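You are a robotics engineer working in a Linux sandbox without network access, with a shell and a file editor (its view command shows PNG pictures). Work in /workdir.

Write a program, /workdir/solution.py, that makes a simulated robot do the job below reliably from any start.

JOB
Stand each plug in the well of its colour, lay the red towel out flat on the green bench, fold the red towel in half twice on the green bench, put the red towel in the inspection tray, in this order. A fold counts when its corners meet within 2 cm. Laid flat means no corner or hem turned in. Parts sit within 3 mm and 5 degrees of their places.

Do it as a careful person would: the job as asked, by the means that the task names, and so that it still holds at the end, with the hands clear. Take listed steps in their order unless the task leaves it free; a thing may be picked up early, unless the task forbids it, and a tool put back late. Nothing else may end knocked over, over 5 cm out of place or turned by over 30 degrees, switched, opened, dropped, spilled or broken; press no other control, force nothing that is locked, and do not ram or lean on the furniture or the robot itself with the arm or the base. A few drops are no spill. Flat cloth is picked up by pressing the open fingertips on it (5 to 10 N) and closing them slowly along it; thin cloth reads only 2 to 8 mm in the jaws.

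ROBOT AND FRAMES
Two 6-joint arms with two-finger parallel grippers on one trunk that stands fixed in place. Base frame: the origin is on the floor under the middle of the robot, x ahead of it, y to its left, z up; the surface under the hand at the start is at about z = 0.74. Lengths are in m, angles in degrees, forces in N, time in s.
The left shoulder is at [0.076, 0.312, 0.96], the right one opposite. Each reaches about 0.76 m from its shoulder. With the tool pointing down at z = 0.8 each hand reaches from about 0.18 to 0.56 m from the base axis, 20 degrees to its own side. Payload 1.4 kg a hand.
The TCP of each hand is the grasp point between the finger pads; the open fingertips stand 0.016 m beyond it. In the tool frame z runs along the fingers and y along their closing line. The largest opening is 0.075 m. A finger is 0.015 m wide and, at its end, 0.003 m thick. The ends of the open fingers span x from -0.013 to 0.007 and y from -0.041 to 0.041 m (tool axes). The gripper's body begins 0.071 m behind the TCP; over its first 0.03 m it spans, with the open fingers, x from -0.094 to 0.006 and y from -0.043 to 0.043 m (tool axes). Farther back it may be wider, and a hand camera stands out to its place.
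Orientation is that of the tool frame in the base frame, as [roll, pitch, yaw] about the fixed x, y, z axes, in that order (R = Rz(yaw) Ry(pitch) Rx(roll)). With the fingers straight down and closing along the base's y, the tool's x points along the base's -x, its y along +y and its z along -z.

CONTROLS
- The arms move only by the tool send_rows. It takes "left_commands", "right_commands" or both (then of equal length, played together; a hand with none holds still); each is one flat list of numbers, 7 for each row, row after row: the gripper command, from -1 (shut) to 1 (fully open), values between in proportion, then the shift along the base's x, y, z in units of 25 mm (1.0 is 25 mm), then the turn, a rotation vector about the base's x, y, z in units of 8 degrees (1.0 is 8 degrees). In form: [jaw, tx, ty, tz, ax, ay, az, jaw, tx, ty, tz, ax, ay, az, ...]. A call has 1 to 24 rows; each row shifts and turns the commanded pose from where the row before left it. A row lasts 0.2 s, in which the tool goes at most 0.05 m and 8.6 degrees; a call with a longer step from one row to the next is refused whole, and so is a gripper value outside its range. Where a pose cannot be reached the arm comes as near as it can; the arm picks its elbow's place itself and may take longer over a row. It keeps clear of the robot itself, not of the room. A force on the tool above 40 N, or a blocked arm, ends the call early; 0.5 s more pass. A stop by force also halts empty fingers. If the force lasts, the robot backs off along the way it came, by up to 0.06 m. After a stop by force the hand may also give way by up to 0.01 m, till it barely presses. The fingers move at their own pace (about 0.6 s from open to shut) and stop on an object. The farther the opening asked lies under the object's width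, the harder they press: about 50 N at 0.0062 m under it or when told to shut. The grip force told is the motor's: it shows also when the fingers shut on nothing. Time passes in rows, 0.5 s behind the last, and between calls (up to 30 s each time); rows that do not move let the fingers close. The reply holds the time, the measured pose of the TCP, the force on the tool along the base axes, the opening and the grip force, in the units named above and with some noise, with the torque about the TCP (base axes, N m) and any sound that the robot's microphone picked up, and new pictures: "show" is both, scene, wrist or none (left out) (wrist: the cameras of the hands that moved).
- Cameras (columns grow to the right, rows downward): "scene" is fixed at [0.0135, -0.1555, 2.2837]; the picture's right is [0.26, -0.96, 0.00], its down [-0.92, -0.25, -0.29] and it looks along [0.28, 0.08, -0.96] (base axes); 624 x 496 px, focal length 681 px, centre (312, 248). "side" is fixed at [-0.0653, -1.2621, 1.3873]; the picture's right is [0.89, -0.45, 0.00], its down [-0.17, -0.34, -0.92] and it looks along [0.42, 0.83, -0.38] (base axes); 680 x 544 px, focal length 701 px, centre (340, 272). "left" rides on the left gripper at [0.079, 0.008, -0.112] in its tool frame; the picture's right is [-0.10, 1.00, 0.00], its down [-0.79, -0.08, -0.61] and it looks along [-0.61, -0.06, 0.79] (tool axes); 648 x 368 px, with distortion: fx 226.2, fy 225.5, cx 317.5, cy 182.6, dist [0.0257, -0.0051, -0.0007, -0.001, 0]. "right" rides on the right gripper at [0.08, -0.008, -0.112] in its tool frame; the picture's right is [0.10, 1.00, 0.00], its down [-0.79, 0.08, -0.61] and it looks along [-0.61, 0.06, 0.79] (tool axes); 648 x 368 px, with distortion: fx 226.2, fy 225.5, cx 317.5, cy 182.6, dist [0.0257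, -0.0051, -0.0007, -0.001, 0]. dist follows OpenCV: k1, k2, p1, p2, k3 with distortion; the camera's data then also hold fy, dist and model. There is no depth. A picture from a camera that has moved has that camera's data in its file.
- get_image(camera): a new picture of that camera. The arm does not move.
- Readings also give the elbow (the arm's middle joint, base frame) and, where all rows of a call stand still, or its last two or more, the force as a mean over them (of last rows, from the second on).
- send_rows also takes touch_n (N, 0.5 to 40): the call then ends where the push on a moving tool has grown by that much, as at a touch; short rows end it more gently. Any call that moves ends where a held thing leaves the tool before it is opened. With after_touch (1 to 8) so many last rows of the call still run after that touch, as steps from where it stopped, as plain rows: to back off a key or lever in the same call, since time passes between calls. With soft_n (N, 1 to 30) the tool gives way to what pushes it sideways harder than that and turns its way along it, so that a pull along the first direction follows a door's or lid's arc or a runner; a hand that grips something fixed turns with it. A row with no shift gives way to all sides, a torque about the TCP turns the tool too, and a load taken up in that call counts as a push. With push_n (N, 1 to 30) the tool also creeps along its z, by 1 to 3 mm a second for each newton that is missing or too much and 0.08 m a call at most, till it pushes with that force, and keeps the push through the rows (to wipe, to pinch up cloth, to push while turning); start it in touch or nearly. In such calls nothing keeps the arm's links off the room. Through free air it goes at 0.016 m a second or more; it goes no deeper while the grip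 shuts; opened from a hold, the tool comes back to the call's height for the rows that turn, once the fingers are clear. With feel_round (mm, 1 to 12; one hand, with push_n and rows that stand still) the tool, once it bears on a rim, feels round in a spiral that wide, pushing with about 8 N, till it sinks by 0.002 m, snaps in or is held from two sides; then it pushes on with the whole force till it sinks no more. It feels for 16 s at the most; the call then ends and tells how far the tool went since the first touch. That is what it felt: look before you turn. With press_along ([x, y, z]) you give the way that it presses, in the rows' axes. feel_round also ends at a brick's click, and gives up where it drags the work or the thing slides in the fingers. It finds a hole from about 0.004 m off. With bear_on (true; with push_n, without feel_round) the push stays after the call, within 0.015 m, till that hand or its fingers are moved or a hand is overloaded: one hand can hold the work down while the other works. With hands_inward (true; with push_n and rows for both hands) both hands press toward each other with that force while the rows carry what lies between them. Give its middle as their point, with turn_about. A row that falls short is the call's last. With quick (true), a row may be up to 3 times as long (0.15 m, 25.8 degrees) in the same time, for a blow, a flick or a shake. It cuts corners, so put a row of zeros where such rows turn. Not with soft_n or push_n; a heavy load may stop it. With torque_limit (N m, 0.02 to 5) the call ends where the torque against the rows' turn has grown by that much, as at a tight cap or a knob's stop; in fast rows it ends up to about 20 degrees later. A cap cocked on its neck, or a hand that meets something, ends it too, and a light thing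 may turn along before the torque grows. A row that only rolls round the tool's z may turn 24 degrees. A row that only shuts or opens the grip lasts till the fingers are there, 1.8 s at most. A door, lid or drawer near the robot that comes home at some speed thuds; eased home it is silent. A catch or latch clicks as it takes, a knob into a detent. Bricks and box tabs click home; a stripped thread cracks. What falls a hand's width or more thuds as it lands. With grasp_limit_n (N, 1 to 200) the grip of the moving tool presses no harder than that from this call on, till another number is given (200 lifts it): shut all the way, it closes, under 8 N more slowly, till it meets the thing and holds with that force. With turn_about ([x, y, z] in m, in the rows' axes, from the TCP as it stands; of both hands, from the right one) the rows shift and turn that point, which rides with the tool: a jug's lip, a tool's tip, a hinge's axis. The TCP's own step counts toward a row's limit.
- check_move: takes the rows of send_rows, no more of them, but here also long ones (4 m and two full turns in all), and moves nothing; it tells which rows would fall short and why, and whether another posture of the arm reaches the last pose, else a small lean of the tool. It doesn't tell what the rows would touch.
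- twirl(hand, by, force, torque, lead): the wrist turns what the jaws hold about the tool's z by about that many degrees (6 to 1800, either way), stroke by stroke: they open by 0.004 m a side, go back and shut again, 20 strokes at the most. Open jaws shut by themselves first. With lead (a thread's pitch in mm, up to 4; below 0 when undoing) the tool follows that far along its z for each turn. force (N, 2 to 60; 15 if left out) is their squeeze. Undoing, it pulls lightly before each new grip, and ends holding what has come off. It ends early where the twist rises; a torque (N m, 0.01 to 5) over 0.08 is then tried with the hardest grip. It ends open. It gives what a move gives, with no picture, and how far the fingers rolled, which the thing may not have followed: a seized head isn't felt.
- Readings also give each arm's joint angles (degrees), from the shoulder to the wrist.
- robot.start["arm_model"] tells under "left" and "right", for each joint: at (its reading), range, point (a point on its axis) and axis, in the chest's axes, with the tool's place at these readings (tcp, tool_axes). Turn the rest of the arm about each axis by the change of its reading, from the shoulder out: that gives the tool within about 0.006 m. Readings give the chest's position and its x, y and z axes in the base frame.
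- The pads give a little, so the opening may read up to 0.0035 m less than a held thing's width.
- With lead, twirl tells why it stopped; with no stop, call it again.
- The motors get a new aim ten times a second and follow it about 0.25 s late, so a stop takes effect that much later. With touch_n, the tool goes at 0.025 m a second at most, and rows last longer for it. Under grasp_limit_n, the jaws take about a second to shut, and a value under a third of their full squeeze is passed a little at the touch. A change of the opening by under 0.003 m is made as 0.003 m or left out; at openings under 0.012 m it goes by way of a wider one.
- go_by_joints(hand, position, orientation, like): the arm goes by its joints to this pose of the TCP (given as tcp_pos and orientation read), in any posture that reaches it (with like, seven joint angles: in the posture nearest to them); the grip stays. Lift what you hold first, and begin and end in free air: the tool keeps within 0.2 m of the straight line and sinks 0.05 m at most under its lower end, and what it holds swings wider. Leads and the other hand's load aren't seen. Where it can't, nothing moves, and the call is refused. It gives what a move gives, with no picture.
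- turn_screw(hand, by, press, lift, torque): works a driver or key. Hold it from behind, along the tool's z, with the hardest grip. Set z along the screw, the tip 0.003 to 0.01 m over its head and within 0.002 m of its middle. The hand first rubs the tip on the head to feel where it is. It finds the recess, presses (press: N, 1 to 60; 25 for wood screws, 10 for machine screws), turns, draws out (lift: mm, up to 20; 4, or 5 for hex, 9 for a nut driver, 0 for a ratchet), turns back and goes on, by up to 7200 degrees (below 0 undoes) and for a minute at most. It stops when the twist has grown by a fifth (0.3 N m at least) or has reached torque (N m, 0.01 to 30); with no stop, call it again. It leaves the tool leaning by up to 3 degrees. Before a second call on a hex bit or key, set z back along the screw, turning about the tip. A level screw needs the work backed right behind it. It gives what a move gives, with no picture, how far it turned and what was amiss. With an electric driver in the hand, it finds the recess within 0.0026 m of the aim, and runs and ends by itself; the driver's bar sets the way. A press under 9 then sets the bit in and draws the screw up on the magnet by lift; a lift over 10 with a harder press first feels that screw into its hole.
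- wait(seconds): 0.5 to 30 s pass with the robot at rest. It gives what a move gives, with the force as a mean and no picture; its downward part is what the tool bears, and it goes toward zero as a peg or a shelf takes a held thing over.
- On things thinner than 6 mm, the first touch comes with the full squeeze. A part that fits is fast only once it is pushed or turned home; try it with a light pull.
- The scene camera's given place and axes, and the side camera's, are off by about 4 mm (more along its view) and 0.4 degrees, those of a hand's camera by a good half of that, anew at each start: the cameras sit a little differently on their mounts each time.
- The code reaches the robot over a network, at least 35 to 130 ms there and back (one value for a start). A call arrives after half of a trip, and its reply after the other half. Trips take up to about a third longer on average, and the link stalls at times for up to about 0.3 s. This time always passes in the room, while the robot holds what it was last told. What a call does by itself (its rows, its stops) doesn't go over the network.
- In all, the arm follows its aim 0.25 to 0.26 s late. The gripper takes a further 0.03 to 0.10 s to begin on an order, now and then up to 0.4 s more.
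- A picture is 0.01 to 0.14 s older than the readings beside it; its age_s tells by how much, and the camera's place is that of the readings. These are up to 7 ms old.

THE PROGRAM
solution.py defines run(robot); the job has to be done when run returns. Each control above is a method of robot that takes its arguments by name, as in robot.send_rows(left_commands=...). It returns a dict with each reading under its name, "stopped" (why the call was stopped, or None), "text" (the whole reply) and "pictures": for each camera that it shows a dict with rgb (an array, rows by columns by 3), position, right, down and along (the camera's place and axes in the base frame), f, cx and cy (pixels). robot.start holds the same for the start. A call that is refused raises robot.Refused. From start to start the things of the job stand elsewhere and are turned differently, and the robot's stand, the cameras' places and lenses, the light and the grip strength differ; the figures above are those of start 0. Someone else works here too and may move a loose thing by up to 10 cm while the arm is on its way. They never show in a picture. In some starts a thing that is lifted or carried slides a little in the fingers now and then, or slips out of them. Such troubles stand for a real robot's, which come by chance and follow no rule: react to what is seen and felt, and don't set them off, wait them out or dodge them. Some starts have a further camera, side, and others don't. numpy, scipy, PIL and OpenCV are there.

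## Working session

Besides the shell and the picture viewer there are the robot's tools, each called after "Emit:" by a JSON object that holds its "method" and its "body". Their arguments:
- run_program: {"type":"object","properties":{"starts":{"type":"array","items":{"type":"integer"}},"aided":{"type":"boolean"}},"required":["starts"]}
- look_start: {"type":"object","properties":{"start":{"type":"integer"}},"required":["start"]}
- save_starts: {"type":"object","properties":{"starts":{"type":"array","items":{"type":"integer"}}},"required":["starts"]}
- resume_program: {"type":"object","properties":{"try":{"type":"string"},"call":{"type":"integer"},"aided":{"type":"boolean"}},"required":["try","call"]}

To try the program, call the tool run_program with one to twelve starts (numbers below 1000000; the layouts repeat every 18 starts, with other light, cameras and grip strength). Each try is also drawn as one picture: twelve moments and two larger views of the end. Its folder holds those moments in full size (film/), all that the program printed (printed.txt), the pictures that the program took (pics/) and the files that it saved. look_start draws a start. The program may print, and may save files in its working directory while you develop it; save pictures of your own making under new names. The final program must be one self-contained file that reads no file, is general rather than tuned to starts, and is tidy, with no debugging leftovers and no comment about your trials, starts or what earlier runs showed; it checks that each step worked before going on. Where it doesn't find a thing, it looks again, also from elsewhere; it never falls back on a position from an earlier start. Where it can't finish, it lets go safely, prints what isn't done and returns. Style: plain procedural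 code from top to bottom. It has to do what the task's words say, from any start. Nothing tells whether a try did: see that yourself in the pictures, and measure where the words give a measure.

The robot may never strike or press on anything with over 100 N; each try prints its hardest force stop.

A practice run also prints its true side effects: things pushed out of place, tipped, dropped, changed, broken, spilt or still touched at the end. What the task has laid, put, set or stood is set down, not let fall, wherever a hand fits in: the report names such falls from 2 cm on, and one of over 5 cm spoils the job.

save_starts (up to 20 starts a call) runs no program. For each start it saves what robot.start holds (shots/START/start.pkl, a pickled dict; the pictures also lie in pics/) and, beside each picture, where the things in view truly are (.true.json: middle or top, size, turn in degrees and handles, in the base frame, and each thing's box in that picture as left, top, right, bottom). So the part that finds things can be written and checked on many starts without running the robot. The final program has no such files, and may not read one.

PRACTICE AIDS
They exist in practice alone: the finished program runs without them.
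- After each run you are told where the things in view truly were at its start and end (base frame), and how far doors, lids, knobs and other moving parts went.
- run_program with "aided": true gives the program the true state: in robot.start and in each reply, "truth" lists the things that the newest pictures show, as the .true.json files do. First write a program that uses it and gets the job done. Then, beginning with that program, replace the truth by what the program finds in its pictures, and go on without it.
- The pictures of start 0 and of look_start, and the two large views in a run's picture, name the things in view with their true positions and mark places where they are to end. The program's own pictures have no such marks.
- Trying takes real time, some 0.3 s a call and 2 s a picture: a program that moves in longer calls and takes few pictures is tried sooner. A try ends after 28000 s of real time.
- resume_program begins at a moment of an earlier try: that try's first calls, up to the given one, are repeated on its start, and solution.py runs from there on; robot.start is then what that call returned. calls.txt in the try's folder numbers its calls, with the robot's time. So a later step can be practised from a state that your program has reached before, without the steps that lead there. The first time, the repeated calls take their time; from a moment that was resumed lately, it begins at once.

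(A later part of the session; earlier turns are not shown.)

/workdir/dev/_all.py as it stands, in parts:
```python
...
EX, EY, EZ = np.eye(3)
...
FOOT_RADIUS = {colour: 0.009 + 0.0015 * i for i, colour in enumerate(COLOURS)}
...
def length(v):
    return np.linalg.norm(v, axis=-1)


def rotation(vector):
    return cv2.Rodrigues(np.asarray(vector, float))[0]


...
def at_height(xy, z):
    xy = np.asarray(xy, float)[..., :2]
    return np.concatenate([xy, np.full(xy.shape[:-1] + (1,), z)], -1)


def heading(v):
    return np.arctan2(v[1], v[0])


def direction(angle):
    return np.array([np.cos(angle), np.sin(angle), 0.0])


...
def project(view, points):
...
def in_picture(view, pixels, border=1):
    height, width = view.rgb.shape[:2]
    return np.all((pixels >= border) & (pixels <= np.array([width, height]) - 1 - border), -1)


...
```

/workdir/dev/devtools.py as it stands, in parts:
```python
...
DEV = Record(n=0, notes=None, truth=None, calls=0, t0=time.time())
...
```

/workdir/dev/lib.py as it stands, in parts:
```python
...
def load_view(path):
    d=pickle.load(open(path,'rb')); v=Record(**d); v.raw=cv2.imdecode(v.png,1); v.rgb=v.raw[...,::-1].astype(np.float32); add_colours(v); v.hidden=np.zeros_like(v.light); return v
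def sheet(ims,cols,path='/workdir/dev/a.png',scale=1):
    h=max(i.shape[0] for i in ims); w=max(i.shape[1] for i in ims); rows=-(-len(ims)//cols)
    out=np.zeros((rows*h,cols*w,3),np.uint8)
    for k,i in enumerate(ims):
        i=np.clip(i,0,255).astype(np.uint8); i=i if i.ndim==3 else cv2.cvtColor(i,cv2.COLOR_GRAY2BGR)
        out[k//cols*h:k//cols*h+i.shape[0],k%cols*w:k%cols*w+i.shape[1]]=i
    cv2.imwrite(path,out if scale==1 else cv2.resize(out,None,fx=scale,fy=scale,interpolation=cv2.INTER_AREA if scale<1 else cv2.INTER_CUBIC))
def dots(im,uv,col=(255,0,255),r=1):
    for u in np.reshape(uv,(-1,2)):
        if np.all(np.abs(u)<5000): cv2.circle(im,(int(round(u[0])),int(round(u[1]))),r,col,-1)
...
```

```bash
cd /workdir; cat src/50_calibrate.py dev/devtools.py dev/lib.py dev/build.sh dev/exp_t1.py
```

```text
# ---------------------------------------------------------------- the hand cameras, which also calibrate the arms

def gripper_mask(view, place, axes, opening):
    mask = np.zeros(view.light.shape, np.uint8)
    body = np.array([[x, y, z] for x, z in ((0.008, -0.060), (-0.094, -0.060), (0.008, -0.13)) for y in (-0.048, 0.048)])
    for corners in (finger_corners(opening, -1), finger_corners(opening, 1), body):
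        pixels = np.clip(project(view, place + corners @ axes.T), -2000, 2000)
        cv2.fillConvexPoly(mask, cv2.convexHull(pixels.astype(np.int32)), 1)
    return mask > 0


def camera_slopes(job, hand, q):
    """How the camera's place and turn depend on the arm's errors."""
    errors = job.arms[hand].errors
    place, axes = camera_pose(job, hand, q, errors)
    moved = [camera_pose(job, hand, q, errors + 1e-4 * step) for step in np.eye(len(errors))]
    return np.stack([np.r_[p - place, rotation_vector(a @ axes.T)] for p, a in moved], 1) / 1e-4


def rough_turn(view, edge_sets, pivot):
    """The turn of the camera about the fingertips that best lays the model edges on those in the picture."""
    smooth = {edges.colour: cv2.GaussianBlur(getattr(view, edges.colour), (0, 0), 2) for edges in edge_sets}
    best = (-np.inf, None)
    for turn in itertools.product(np.arange(-9, 9.1, 1.5), np.arange(-9, 9.1, 1.5), (-3, -1, 1, 3)):
        turn = np.radians(turn)
        change = np.r_[np.cross(turn, view.place - pivot), turn]
        score = -200 * turn @ turn
        for edges in edge_sets:
            _, pixels, across = edge_pixels(nudged(view, change), edges)
            if len(pixels):
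                rise = np.diff(sample(smooth[edges.colour], np.stack([pixels - 5 * across, pixels + 5 * across], 1)))
                score += np.sum(np.maximum(rise[:, 0], 0) * (sample(view.hidden, pixels) < 0.5))
        best = max(best, (score, change), key=lambda entry: entry[0])
    return best[1]


def hand_view(job, hand, reply=None):
    """A picture from a hand's camera. The edges of the bench and the rack in it fix where that camera truly is,
    and improve the estimate of the arm's errors. view.tool is the true pose of the tool."""
    picture = (reply or job.robot.get_image(camera=hand))["pictures"][hand]
    arm, q = job.arms[hand], read_joints(job, hand)
    view = add_colours(raw_view(picture))
    view.place, view.axes = camera_pose(job, hand, q, arm.errors)
    place, axes = true_pose(job, hand, q)
    view.gripper = gripper_mask(view, place, axes, job.reply[hand + "_grip_width"])
    view.hidden = grown(view.gripper, 6).astype(np.float32)
    edge_sets = [bench_edges()]
    if job.rack is not None:
        edge_sets += [rack_edges(job.rack)] + [well_edges(job.rack, [c]) for c in COLOURS if c not in job.seated]
    slopes = camera_slopes(job, hand, q)
    doubt = slopes @ arm.doubt @ slopes.T + np.diag([0.0012] * 3 + [0.004] * 3) ** 2
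    unsure = np.trace(doubt[3:, 3:]) > 0.025 ** 2
    start = rough_turn(view, edge_sets[:2], place) if unsure else None
    change, left, view.agreeing = fit_edges(lambda change: nudged(view, change), lambda _: edge_sets, doubt,
                                            (12, 7, 4, 2.5) if unsure else (7, 4, 2.5), start)
    surprise = change @ np.linalg.solve(doubt, change)
    note("view", hand, "agree", view.agreeing, "surprise", round(surprise, 1), change[:3] * 1000, np.degrees(change[3:]))  #DEV
    if view.agreeing >= 25 and surprise < 40:
        gain = arm.doubt @ slopes.T @ np.linalg.inv(doubt)
        arm.errors = arm.errors + gain @ change
        arm.doubt = arm.doubt - gain @ (doubt - left) @ gain.T
        view = nudged(view, change)
    else:
        view.agreeing = 0
    axes = view.axes @ (rotation(arm.errors[15:18]) @ arm.mount_axes).T
    view.tool = view.place - axes @ (arm.mount_place + arm.errors[12:15]), axes
    dev_view(job, hand, view, picture)  #DEV
    return view


def finger_tip(view, pixel):
    """The end of the dark finger near this pixel, or None if the background hides it."""
    offsets = np.stack(np.meshgrid(np.arange(-10, 10.1, 0.25), np.arange(-10, 16.1, 0.25)), -1)
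    patch = sample(view.light, pixel + offsets)
    dark, bright = np.percentile(patch[-24:], 15), np.median(patch[:12])
    if bright < 1.6 * dark or patch[:12].min() < (dark + bright) / 2:
        return None
    finger = blobs(patch < (dark + bright) / 2)[0]
    top = np.argmax(finger.sum(1) >= 8)
    if not 8 < top < 72 or finger[top + 12].sum() > 36:
        return None
    return pixel + offsets[top:top + 6][finger[top:top + 6]].mean(0)


def fit_mount(job, hand, view):
    """Improve the estimate of the camera's mount by where it sees the fingertips. Returns how many it saw."""
    arm, seen = job.arms[hand], 0
    for side in (-1, 1):
        tip = np.array([0.0052, side * (job.reply[hand + "_grip_width"] / 2 + 0.002), TIP])

        def expected(errors):
            mounted = {"place": arm.mount_place + errors[12:15], "axes": rotation(errors[15:18]) @ arm.mount_axes}
            return project(Record(**{**vars(view), **mounted}), tip)

        pixel = expected(arm.errors)
        found = finger_tip(view, pixel)
        if found is not None:
            slopes = np.stack([expected(arm.errors + 1e-4 * step) - pixel for step in np.eye(18)], 1) / 1e-4
            doubt = slopes @ arm.doubt @ slopes.T + 0.5 ** 2 * np.eye(2)
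            note("  tip", hand, side, found - pixel)  #DEV
            if (found - pixel) @ np.linalg.solve(doubt, found - pixel) < 20:
                gain = arm.doubt @ slopes.T @ np.linalg.inv(doubt)
                arm.errors, arm.doubt = arm.errors + gain @ (found - pixel), arm.doubt - gain @ slopes @ arm.doubt
                seen += 1
    return seen


def calibrate(job, hand):
    """Look at the bench from a few poses until the arm's errors and its camera's mount are known."""
    base = arm_base(job, hand)
    spot = np.array([-0.22, np.clip(base[1] * 0.6, -0.20, 0.30), 0.19])
    spot[:2] = base[:2] + unit(spot[:2] - base[:2]) * np.clip(length(spot[:2] - base[:2]), 0.27, 0.44)
    out = heading(spot - base)
    good, tips = 0, 0
    for yaw, lean, ahead in ((0, 10, 0), (40, 25, 0.06), (-40, 10, -0.03), (15, 0, -0.05), (-20, 30, 0.08), (60, 10, 0)):
        place, axes = spot + ahead * direction(out), tool_axes(out / 2 + np.radians(yaw), np.radians(lean), out)
        q = motor_joints(job, hand, place, axes)
        if slack(q) < 3 or room(job, hand, q) < 0.025:
            continue
        swing(job, hand, q, rest=1)
        view = hand_view(job, hand)
        good, tips = good + (view.agreeing > 50), tips + fit_mount(job, hand, view)
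        if good >= 3 and tips >= 4:
            break
    note("calibrated", hand, good, tips, np.degrees(job.arms[hand].errors[:9]), job.arms[hand].errors[9:15] * 1000)  #DEV
    return good >= 2


def find_leaflet(view):
    """The leaning leaflet at the back of the bench: the middle of its foot, its axes and half its width; or None."""
    points = map_points()
    taken = (top_view(view, view.bench) < 0.5) & (top_view(view, view.red) < 0.5) & (top_view(view, view.light) > 0)
    pale = top_view(view, view.light) > 1.15 * np.median(view.light[view.bench > 0.6])
    paper = taken & pale & np.all(np.abs(points[..., :2]) < BENCH_HALF - 0.01, -1) & (points[..., 0] > -0.08)
    parts = [part for part in blobs(grown(shrunk(grown(paper, 2), 5), 3)) if part.sum() * CELL ** 2 > 0.02]
    if not parts:
        return None
    columns = np.flatnonzero(parts[0].any(0))
    front = map_place(np.stack([parts[0].argmax(0)[columns], columns], 1))
    best = max(((np.abs(front @ direction(yaw)[:2] - offset) < 0.004).sum(), yaw, offset)
               for yaw in np.radians(np.arange(-30, 30.1, 1)) for offset in np.sort(front @ direction(yaw)[:2])[:40:8])
    _, yaw, offset = best
    across = front[np.abs(front @ direction(yaw)[:2] - offset) < 0.006] @ direction(yaw + np.pi / 2)[:2]
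    foot = offset * direction(yaw) + (across.min() + across.max()) / 2 * direction(yaw + np.pi / 2)
    return Record(foot=foot, axes=rotation(EZ * yaw) @ rotation(EY * np.radians(27)),
                  half=max(0.215, np.ptp(across) / 2))


def survey(job):
    """Find the bench, the tray and the leaflet, and calibrate both arms against them."""
    for attempt in range(4):
        if find_bench(job):
            break
        for hand in HANDS:
            park(job, hand, away=True)
    else:
        raise Trouble("the bench was not found")
    everywhere = map_points()[::25, ::25].reshape(-1, 3)
    everywhere = everywhere[np.all(np.abs(everywhere[:, :2]) < BENCH_HALF, 1)]
    for attempt in range(4):
        for hand in HANDS:
            park(job, hand, everywhere if attempt % 2 == 0 else None, away=attempt % 2 == 1)
        view = scene_view(job)
        job.rack, job.leaflet = find_rack(view), find_leaflet(view)
        if job.rack is not None:
            break
    else:
        raise Trouble("the tray was not found")
    note("rack", job.rack, "leaflet", job.leaflet and (job.leaflet.foot, job.leaflet.half))  #DEV
    return view


def new_job(robot):
    return Record(robot=robot, reply=robot.start, origin=BENCH_Z * EZ, frame=np.eye(3), scene=None, rack=None,
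                  leaflet=None, seated=set(), arms={hand: new_arm(robot.start, hand) for hand in HANDS})


import pickle, os, sys, time
DEV = Record(n=0, notes=None, truth=None, calls=0, t0=time.time())
def note(*a):
    if DEV.notes is None:
        DEV.notes = open('notes.txt', 'w') if os.path.exists('calls.txt') or '/runs/' in os.getcwd() else sys.stdout
    with np.printoptions(precision=3, suppress=True, linewidth=200):
        print('[%d]' % DEV.calls, *[round(float(x), 4) if isinstance(x, (float, np.floating)) else x for x in a], file=DEV.notes, flush=True)
def dev_view(job, name, view, picture):
    if '/runs/' not in os.getcwd(): return
    DEV.n += 1
    os.makedirs('v', exist_ok=True)
    d = {k: v for k, v in vars(view).items() if k not in ('rgb', 'soft', 'light', 'bench', 'wood', 'red', 'hidden')}
    d['png'] = cv2.imencode('.png', np.asarray(picture['rgb'])[..., ::-1])[1]
    d.update(truth=DEV.truth, origin=job.origin, frame=job.frame, calls=DEV.calls, name=name)
    pickle.dump(d, open('v/%03d_%s.pkl' % (DEV.n, name), 'wb'))
    view.tag = DEV.n
class Spy:
    def __init__(s, robot):
        s._r = robot; s.start = robot.start; s.Refused = robot.Refused; DEV.truth = robot.start.get('truth')
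    def __getattr__(s, name):
        f = getattr(s._r, name)
        def g(**kw):
            DEV.calls += 1
            r = f(**kw)
            if r.get('pictures'): DEV.truth = r.get('truth')
            if r.get('stopped') and 'touch' not in r['stopped']: note('STOP', r['stopped'])
            for k in r:
                if 'sound' in k or 'heard' in k: note('SOUND', k, r[k])
            return r
        return g
def true_thing(job, name):
    found = [t for t in DEV.truth or [] if t['name'] == name]
    return found[-1] if found else None
def to_bench(job, p):
    return (np.asarray(p, float) - job.origin) @ job.frame
def checkpoint(job, name):
    note('CHECKPOINT', name, 'call', DEV.calls, 'clock', job.reply.get('clock'))
    pickle.dump(({k: v for k, v in vars(job).items() if k not in ('robot', 'reply')}, DEV.calls), open('state_%s.pkl' % name, 'wb'))
def restore(robot, path):
    d, DEV.calls = pickle.load(open(path, 'rb'))
    job = Record(robot=robot, **d)
    job.reply = robot.wait(seconds=0.5)
    return job
import glob, os
_src=''.join(open(f).read() for f in sorted(glob.glob('/workdir/src/*.py')))+open('/workdir/dev/devtools.py').read()
open('/workdir/dev/_all.py','w').write(_src)
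from _all import *
import _all, json
np.set_printoptions(suppress=True,linewidth=200,precision=3)
def load_view(path):
    d=pickle.load(open(path,'rb')); v=Record(**d); v.raw=cv2.imdecode(v.png,1); v.rgb=v.raw[...,::-1].astype(np.float32); add_colours(v); v.hidden=np.zeros_like(v.light); return v
def sheet(ims,cols,path='/workdir/dev/a.png',scale=1):
    h=max(i.shape[0] for i in ims); w=max(i.shape[1] for i in ims); rows=-(-len(ims)//cols)
    out=np.zeros((rows*h,cols*w,3),np.uint8)
    for k,i in enumerate(ims):
        i=np.clip(i,0,255).astype(np.uint8); i=i if i.ndim==3 else cv2.cvtColor(i,cv2.COLOR_GRAY2BGR)
        out[k//cols*h:k//cols*h+i.shape[0],k%cols*w:k%cols*w+i.shape[1]]=i
    cv2.imwrite(path,out if scale==1 else cv2.resize(out,None,fx=scale,fy=scale,interpolation=cv2.INTER_AREA if scale<1 else cv2.INTER_CUBIC))
def dots(im,uv,col=(255,0,255),r=1):
    for u in np.reshape(uv,(-1,2)):
        if np.all(np.abs(u)<5000): cv2.circle(im,(int(round(u[0])),int(round(u[1]))),r,col,-1)
class FakeRobot:
    def __init__(s,pics): s.pics=pics
    def get_image(s,camera): return {'pictures':s.pics}
#!/bin/bash
# usage: build.sh [experiment.py]   (dev build)   |   build.sh final
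cd /workdir
if [ "$1" == "final" ]; then
  cat src/*.py | grep -v '#DEV$' > solution.py
elif [ -n "$1" ]; then
  cat $(ls src/*.py | grep -v 90_) dev/devtools.py dev/$1 > solution.py
else
  cat src/*.py dev/devtools.py > solution.py
fi
python3 -m py_compile solution.py && wc -l solution.py
def towel_truth(job):
    t=true_thing(job,'red towel'); C=to_bench(job,t['own_corners'])
    note('towel',C.ravel(),'open',t['lies_open'],'top',t['top_z']); return C,to_bench(job,t['centre'])
def st(job,h,tag=''):
    r=job.reply; note(tag,h,pose(job,h)[0],'F',r[h+'_force'],'w',r[h+'_grip_width'],r[h+'_grip_force'],r['stopped'])
def shots(job):
    scene_view(job); job.robot.get_image(camera='side'); return towel_truth(job)
def run(robot):
    job=new_job(Spy(robot))
    survey(job)
    for h in HANDS:
        calibrate(job,h); park(job,h,away=True)
    checkpoint(job,'cal')
    C,mid=shots(job)
    h='right'
    R=tool_axes(heading(mid-arm_base(job,h))*0.5,np.radians(15),heading(mid-arm_base(job,h)))
    set_jaws(job,h,0.05)
    travel(job,h,at_height(mid,0.10),R); hand_view(job,h)
    move(job,{h:[(at_height(mid,0.03),R)]},speed=0.08); st(job,h,'down')
    set_jaws(job,h,0,rows=3); st(job,h,'shut')
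    top=np.array([-0.2,0.0,0.36]); R2=tool_axes(heading(top-arm_base(job,h)),np.radians(50))
    note(reach(job,h,top,R2))
    move(job,{h:[(at_height(mid,0.2),R),(top,R2)]},rest=5); st(job,h,'up'); shots(job); hand_view(job,h)
    move(job,{h:[(top+[0,0,0.08],R2)]},rest=5); st(job,h,'up'); shots(job)
    move(job,{h:[(top-[0,0,0.08],R2),(np.array([-0.2,-0.1,0.1]),R)]},rest=2); shots(job)
    set_jaws(job,h,0.05); park(job,h,away=True); shots(job)
```

View /workdir/start0/pics/000_side.png

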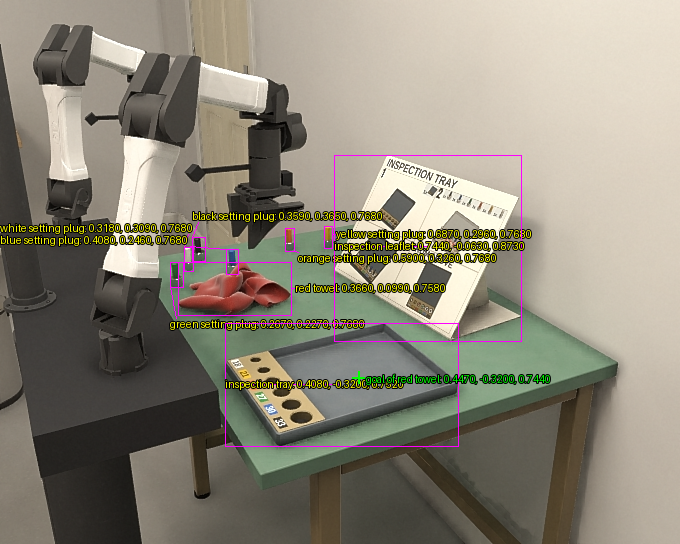

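```bash
cd /workdir; ls runs/*; ls runs/004_start0/v runs/004_start0/pics; cat runs/004_start0/notes.txt; cat shots/0/*scene*.true.json 2>/dev/null | head -c 3500 || ls shots/0 shots/0/pics
```

```text
runs/002_start0:
calls.txt
film
film.png
log.pkl
pics
printed.txt
solution.py

runs/003_start0:
calls.txt
film
film.png
log.pkl
pics
printed.txt
solution.py

runs/003_start3:
calls.txt
film
film.png
log.pkl
pics
printed.txt
solution.py

runs/003_start9:
calls.txt
film
film.png
log.pkl
pics
printed.txt
solution.py

runs/004_start0:
calls.txt
film
film.png
notes.txt
pics
printed.txt
solution.py
state_cal.pkl
v
runs/004_start0/pics:
000_left.json
000_left.png
000_right.json
000_right.png
000_scene.json
000_scene.png
000_side.json
000_side.png
001_scene.json
001_scene.png
003_scene.json
003_scene.png
005_left.json
005_left.png
008_left.json
008_left.png
010_left.json
010_left.png
013_left.json
013_left.png
017_right.json
017_right.png
019_right.json
019_right.png
022_right.json
022_right.png
024_scene.json
024_scene.png
025_side.json
025_side.png
031_right.json
031_right.png
036_scene.json
036_scene.png
037_side.json
037_side.png
038_right.json
038_right.png
040_scene.json
040_scene.png
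041_side.json
041_side.png
043_scene.json
043_scene.png
044_side.json
044_side.png
049_scene.json
049_scene.png
050_side.json
050_side.png

runs/004_start0/v:
001_scene.pkl
002_left.pkl
003_left.pkl
004_left.pkl
005_left.pkl
006_right.pkl
007_right.pkl
008_right.pkl
009_scene.pkl
010_right.pkl
011_scene.pkl
012_right.pkl
013_scene.pkl
014_scene.pkl
015_scene.pkl
[3] rack [-0.26  -0.29   6.285] leaflet (array([ 0.104, -0.042,  0.   ]), 0.215)
[5] view left agree 137 surprise 1.3 [-1.952 -2.253  3.223] [ 1.986  0.887 -0.494]
[5]   tip left -1 [ 2.065 -0.265]
[5]   tip left 1 [0.841 0.005]
[7] view left agree 47 surprise 1.0 [ 0.016 -1.428 -0.993] [ 0.327 -0.148  0.033]
[7]   tip left 1 [ 0.192 -0.023]
[9] view left agree 70 surprise 0.7 [ 0.554 -0.397  0.274] [ 0.18  -0.197  0.028]
[9]   tip left 1 [-0.019 -0.019]
[11] view left agree 78 surprise 0.8 [ 0.274 -0.477  0.386] [-0.12  -0.127 -0.138]
[11]   tip left -1 [-0.317  0.472]
[11]   tip left 1 [ 0.066 -0.017]
[11] calibrated left 3 6 [ 0.061  0.004  0.013  1.534 -1.58   0.784  0.012  0.073  0.002] [ 1.318 -7.526  2.012 -0.048 -1.413  0.534]
[14] view right agree 130 surprise 2.9 [  2.208 -12.265   4.784] [-1.929  2.732  2.093]
[14]   tip right -1 [2.443 3.472]
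[14]   tip right 1 [0.215 0.472]
[16] view right agree 64 surprise 2.4 [-1.014 -0.106  0.197] [-0.244  0.404 -0.232]
[16]   tip right -1 [ 0.705 -0.539]
[16]   tip right 1 [ 0.23  -0.018]
[18] view right agree 171 surprise 1.0 [ 1.56  -0.631  0.01 ] [0.053 0.041 0.088]
[18]   tip right -1 [-0.404  0.227]
[18]   tip right 1 [-0.112  0.214]
[18] calibrated right 3 6 [ 0.547  0.168  0.153  2.864  0.551 -1.421  0.015  0.094  0.013] [10.909 -5.56   2.274  1.641 -2.033  0.591]
[19] CHECKPOINT cal call 19 clock 31.4
[21] towel [-0.153  0.14   0.001 -0.08   0.056  0.019 -0.235  0.16   0.011 -0.248  0.251  0.001] open 0.23 top 0.804
[26] view right agree 0 surprise 0.0 [-0.  0. -0.] [-0.  0. -0.]
[27] down right [-0.178  0.134  0.03 ] F [3.0, 5.0, 0.2] w 0.0499 0.1 None
[28] shut right [-0.178  0.135  0.032] F [-2.6, -2.0, 1.1] w 0.0055 32.8 None
[28] 49.804
[29] up right [-0.2   -0.003  0.355] F [0.0, 0.6, -1.0] w 0.0055 32.7 None
[31] towel [-0.162  0.075  0.286 -0.115 -0.024  0.27  -0.202 -0.044  0.14  -0.168  0.083  0.228] open 0.12 top 1.135
[32] view right agree 0 surprise 0.0 [ 0.031 -0.045 -0.025] [-0.014 -0.001 -0.004]
[33] up right [-0.199  0.     0.443] F [-2.3, -1.2, -3.0] w 0.0055 31.7 None
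[35] towel [-0.163  0.07   0.371 -0.114 -0.022  0.36  -0.199 -0.035  0.228 -0.166  0.088  0.319] open 0.11 top 1.224
[38] towel [-0.167 -0.033  0.001 -0.137 -0.144  0.001 -0.239 -0.075  0.006 -0.208 -0.021  0.001] open 0.15 top 0.871
[43] towel [-0.166 -0.034  0.001 -0.122 -0.146  0.001 -0.242 -0.073  0.001 -0.208 -0.019  0.001] open 0.19 top 0.836
```

```bash
cd /workdir; ls shots/0 shots/0/pics; python3 - <<'E'
import json,glob
t=json.load(open(glob.glob('/workdir/shots/0/pics/*scene*.true.json')[0]))
print(json.dumps(t)[:3000])
E
cd dev; python3 - <<'E'
from lib import *
ims=[load_view(p).raw for p in sorted(glob.glob('/workdir/runs/004_start0/v/00[2-8]*'))[:6]]
sheet(ims,2)
E
```

```text
shots/0:
pics
start.pkl

shots/0/pics:
000_left.json
000_left.png
000_left.true.json
000_right.json
000_right.png
000_right.true.json
000_scene.json
000_scene.png
000_scene.true.json
000_side.json
000_side.png
000_side.true.json
{"time_s": 0.0, "things": [{"name": "white setting plug", "centre": [0.318, 0.309, 0.768], "size": [0.018, 0.018, 0.056], "yaw": -30.0, "tilt": 0, "foot_top_z": [0.74, 0.796], "box": [150, 257, 162, 270]}, {"name": "yellow setting plug", "centre": [0.687, 0.296, 0.768], "size": [0.021, 0.021, 0.056], "yaw": -27.0, "tilt": 0, "foot_top_z": [0.74, 0.796], "box": [204, 117, 214, 133]}, {"name": "orange setting plug", "centre": [0.59, 0.326, 0.768], "size": [0.024, 0.024, 0.056], "yaw": -151.0, "tilt": 0, "foot_top_z": [0.74, 0.796], "box": [179, 149, 191, 166]}, {"name": "green setting plug", "centre": [0.267, 0.227, 0.768], "size": [0.027, 0.027, 0.056], "yaw": 3.0, "tilt": 0, "foot_top_z": [0.74, 0.796], "box": [177, 287, 190, 301]}, {"name": "blue setting plug", "centre": [0.408, 0.246, 0.768], "size": [0.03, 0.03, 0.056], "yaw": -118.0, "tilt": 0, "foot_top_z":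 [0.74, 0.796], "box": [187, 227, 201, 243]}, {"name": "black setting plug", "centre": [0.359, 0.365, 0.768], "size": [0.033, 0.032, 0.056], "yaw": 67.0, "tilt": 0, "foot_top_z": [0.74, 0.796], "box": [132, 234, 148, 251]}, {"name": "red towel", "centre": [0.366, 0.099, 0.758], "corners": [[0.237, 0.097, 0.751], [0.464, 0.021, 0.759], [0.439, 0.15, 0.758], [0.295, 0.215, 0.741]], "top_z": 0.804, "own_corners": [[0.391, 0.105, 0.741], [0.464, 0.021, 0.759], [0.309, 0.124, 0.751], [0.295, 0.215, 0.741]], "lies_open": 0.23, "box": [193, 233, 292, 321]}, {"name": "green bench", "top": [0.548, -0.03, 0.74], "size": [0.9, 0.68], "yaw": -90.0}, {"name": "inspection tray", "top": [0.447, -0.32, 0.744], "size": [0.236, 0.238], "yaw": -90.0}, {"name": "inspection tray", "centre": [0.408, -0.32, 0.752], "size": [0.25, 0.33, 0.024], "yaw": -90.0, "tilt": 0, "foot_top_z": [0.74, 0.764], "box": [377, 217, 496, 380]}, {"name": "inspection leaflet", "centre": [0.744, -0.063, 0.873], "size": [0.42, 0.193, 0.265], "yaw": -84.0, "tilt": 0, "foot_top_z": [0.74, 1.005], "box": [265, 53, 464, 191]}]}
```

View /workdir/dev/a.png

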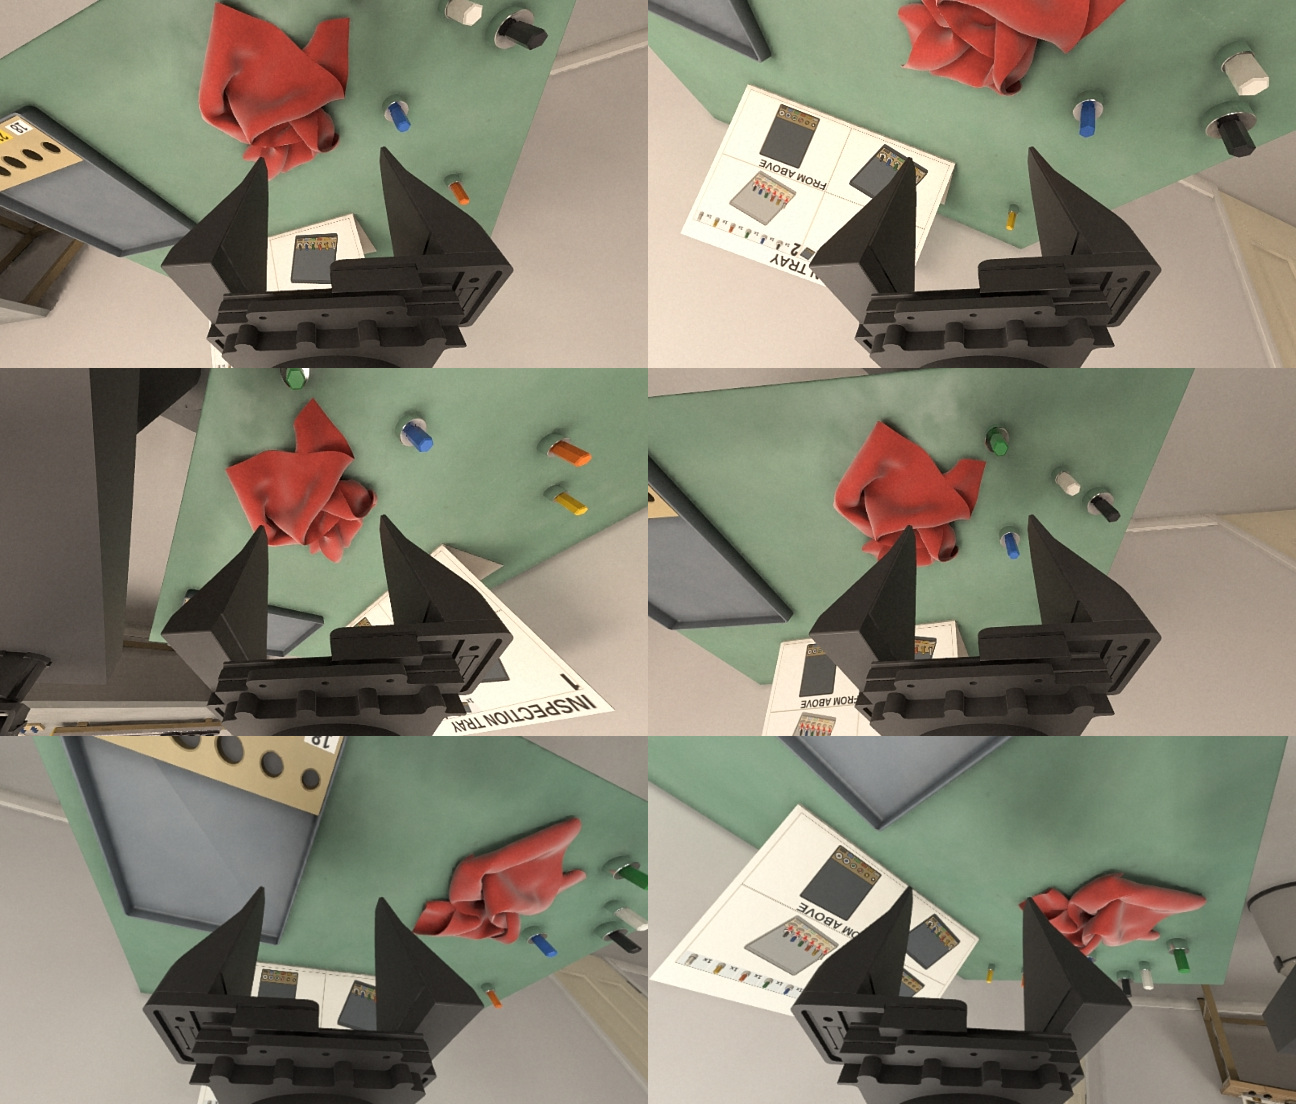

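```bash
cd /workdir/dev; cat > t12.py <<'E'
from lib import *
t=json.load(open('/workdir/shots/0/pics/000_scene.true.json'))['things']
ims=[]
for p in sorted(glob.glob('/workdir/runs/004_start0/v/00[2-5]*')):
    v=load_view(p)
    for th in t[:6]:
        c=(np.array(th['centre'])-v.origin)@v.frame; col=th['name'].split()[0]
        u=project(v,c)
        if not in_picture(v,u,25) or length(c-v.place)>0.33: continue
        S=7; W=32
        x0,y0=int(u[0])-W,int(u[1])-W
        pad=cv2.copyMakeBorder(v.raw,50,50,50,50,cv2.BORDER_CONSTANT)
        im=cv2.resize(pad[y0+50:y0+50+2*W,x0+50:x0+50+2*W],None,fx=S,fy=S,interpolation=cv2.INTER_CUBIC)
        f=lambda P:(project(v,P)-[x0,y0]+0.5)*S-0.5
        ring=np.array([direction(a) for a in np.arange(24)*np.pi/12])
        hexa=np.array([direction(a+np.radians(th['yaw'])) for a in np.arange(6)*np.pi/3])
        b=at_height(c,0)
        dots(im,f(b+ring*FOOT_RADIUS[col]),(255,0,255)); dots(im,f(b+ring*FOOT_RADIUS[col]+0.02*EZ),(0,255,255)); dots(im,f(b+hexa*0.008+0.056*EZ),(0,0,255),2)
        ims.append(im)
print(len(ims)); sheet(ims[:9],3)
E
python3 t12.py
```

```text
6
```

View /workdir/dev/a.png

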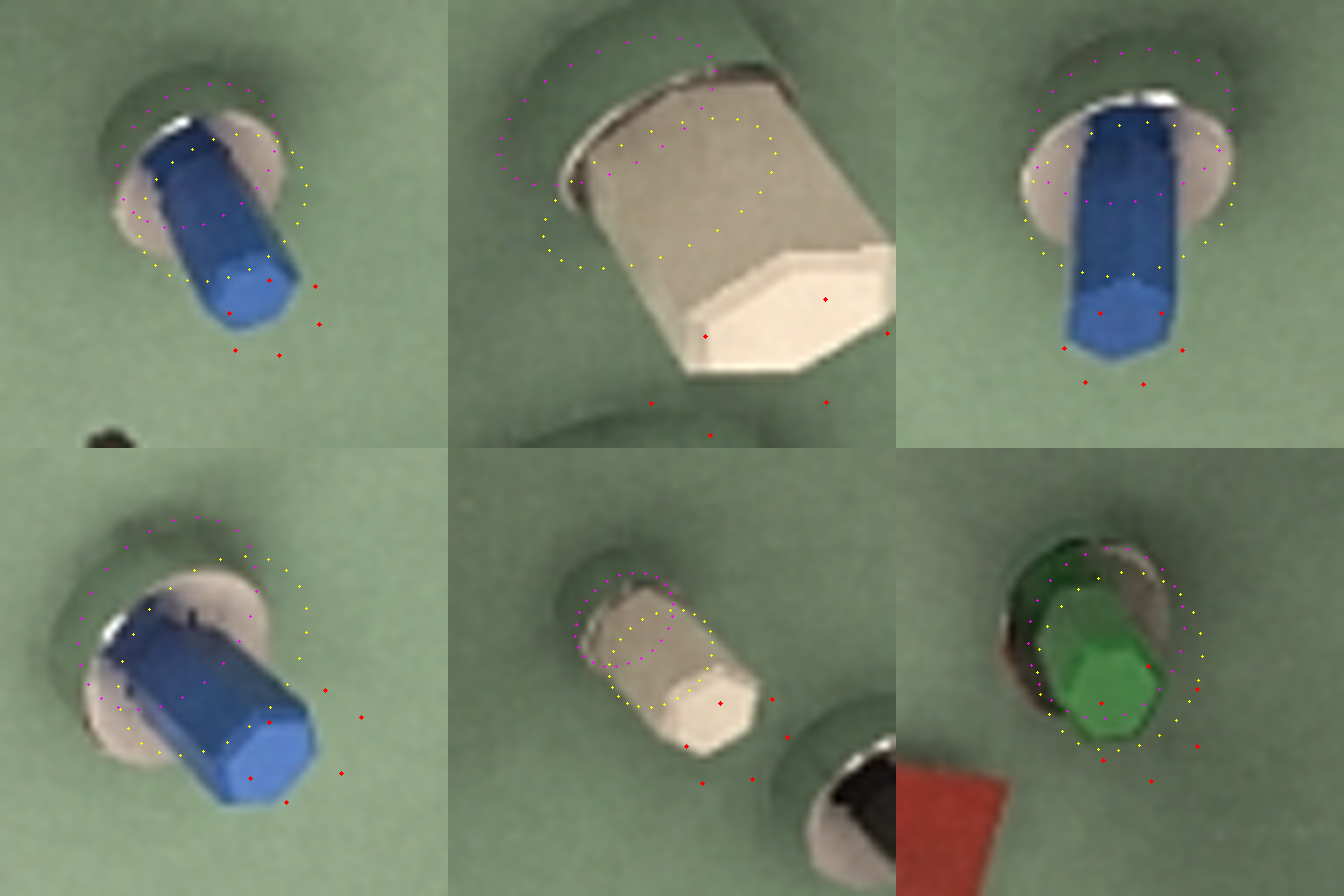

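```bash
cd /workdir/dev; python3 - <<'E'
import re
s=open('devtools.py').read()
s=s.replace('''def to_bench(job, p):
    return (np.asarray(p, float) - job.origin) @ job.frame
''','''def true_frame(truth, frame):
    b = [t for t in truth if t['name'] == 'green bench' and 'top' in t][0]
    yaw = heading(frame[:, 0]); y = np.radians(b['yaw']); y += np.round((yaw - y) / (np.pi / 2)) * np.pi / 2
    return np.array(b['top']), rotation(EZ * y)
def to_bench(job, p):
    o, f = true_frame(DEV.truth0, job.frame) if DEV.truth0 else (job.origin, job.frame)
    return (np.asarray(p, float) - o) @ f
''').replace("DEV.truth = robot.start.get('truth')","DEV.truth = DEV.truth0 = robot.start.get('truth')").replace("truth=None,","truth=None, truth0=None,")
open('devtools.py','w').write(s)
s=open('t12.py').read()
s=s.replace("c=(np.array(th['centre'])-v.origin)@v.frame","o,fr=true_frame(t,v.frame); c=(np.array(th['centre'])-o)@fr")
open('t12.py','w').write(s)
E
python3 t12.py; python3 - <<'E'
import json,glob
for s in range(18):
    t=json.load(open(f'/workdir/shots/{s}/pics/000_scene.true.json'))['things']
    print(s,[ (x['top'],x['yaw']) for x in t if x['name']=='green bench'])
E
```

```text
6
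0 [([0.548, -0.03, 0.74], -90.0)]
1 [([0.548, -0.03, 0.74], -90.0)]
2 [([0.548, -0.13, 0.74], -90.0)]
3 [([0.548, -0.03, 0.74], -90.0)]
4 [([0.598, -0.18, 0.74], -90.0)]
5 [([0.598, -0.18, 0.74], -90.0)]
6 [([0.498, -0.08, 0.74], -90.0)]
7 [([0.598, 0.12, 0.74], -90.0)]
8 [([0.598, -0.08, 0.74], -90.0)]
9 [([0.598, 0.02, 0.74], -90.0)]
10 [([0.598, 0.02, 0.74], -90.0)]
11 [([0.598, -0.03, 0.74], -90.0)]
12 [([0.598, -0.08, 0.74], -90.0)]
13 [([0.548, -0.03, 0.74], -90.0)]
14 [([0.548, 0.17, 0.74], -90.0)]
15 [([0.437, -0.479, 0.74], -135.0)]
16 [([0.598, -0.08, 0.74], -90.0)]
17 [([0.648, -0.13, 0.74], -90.0)]
```

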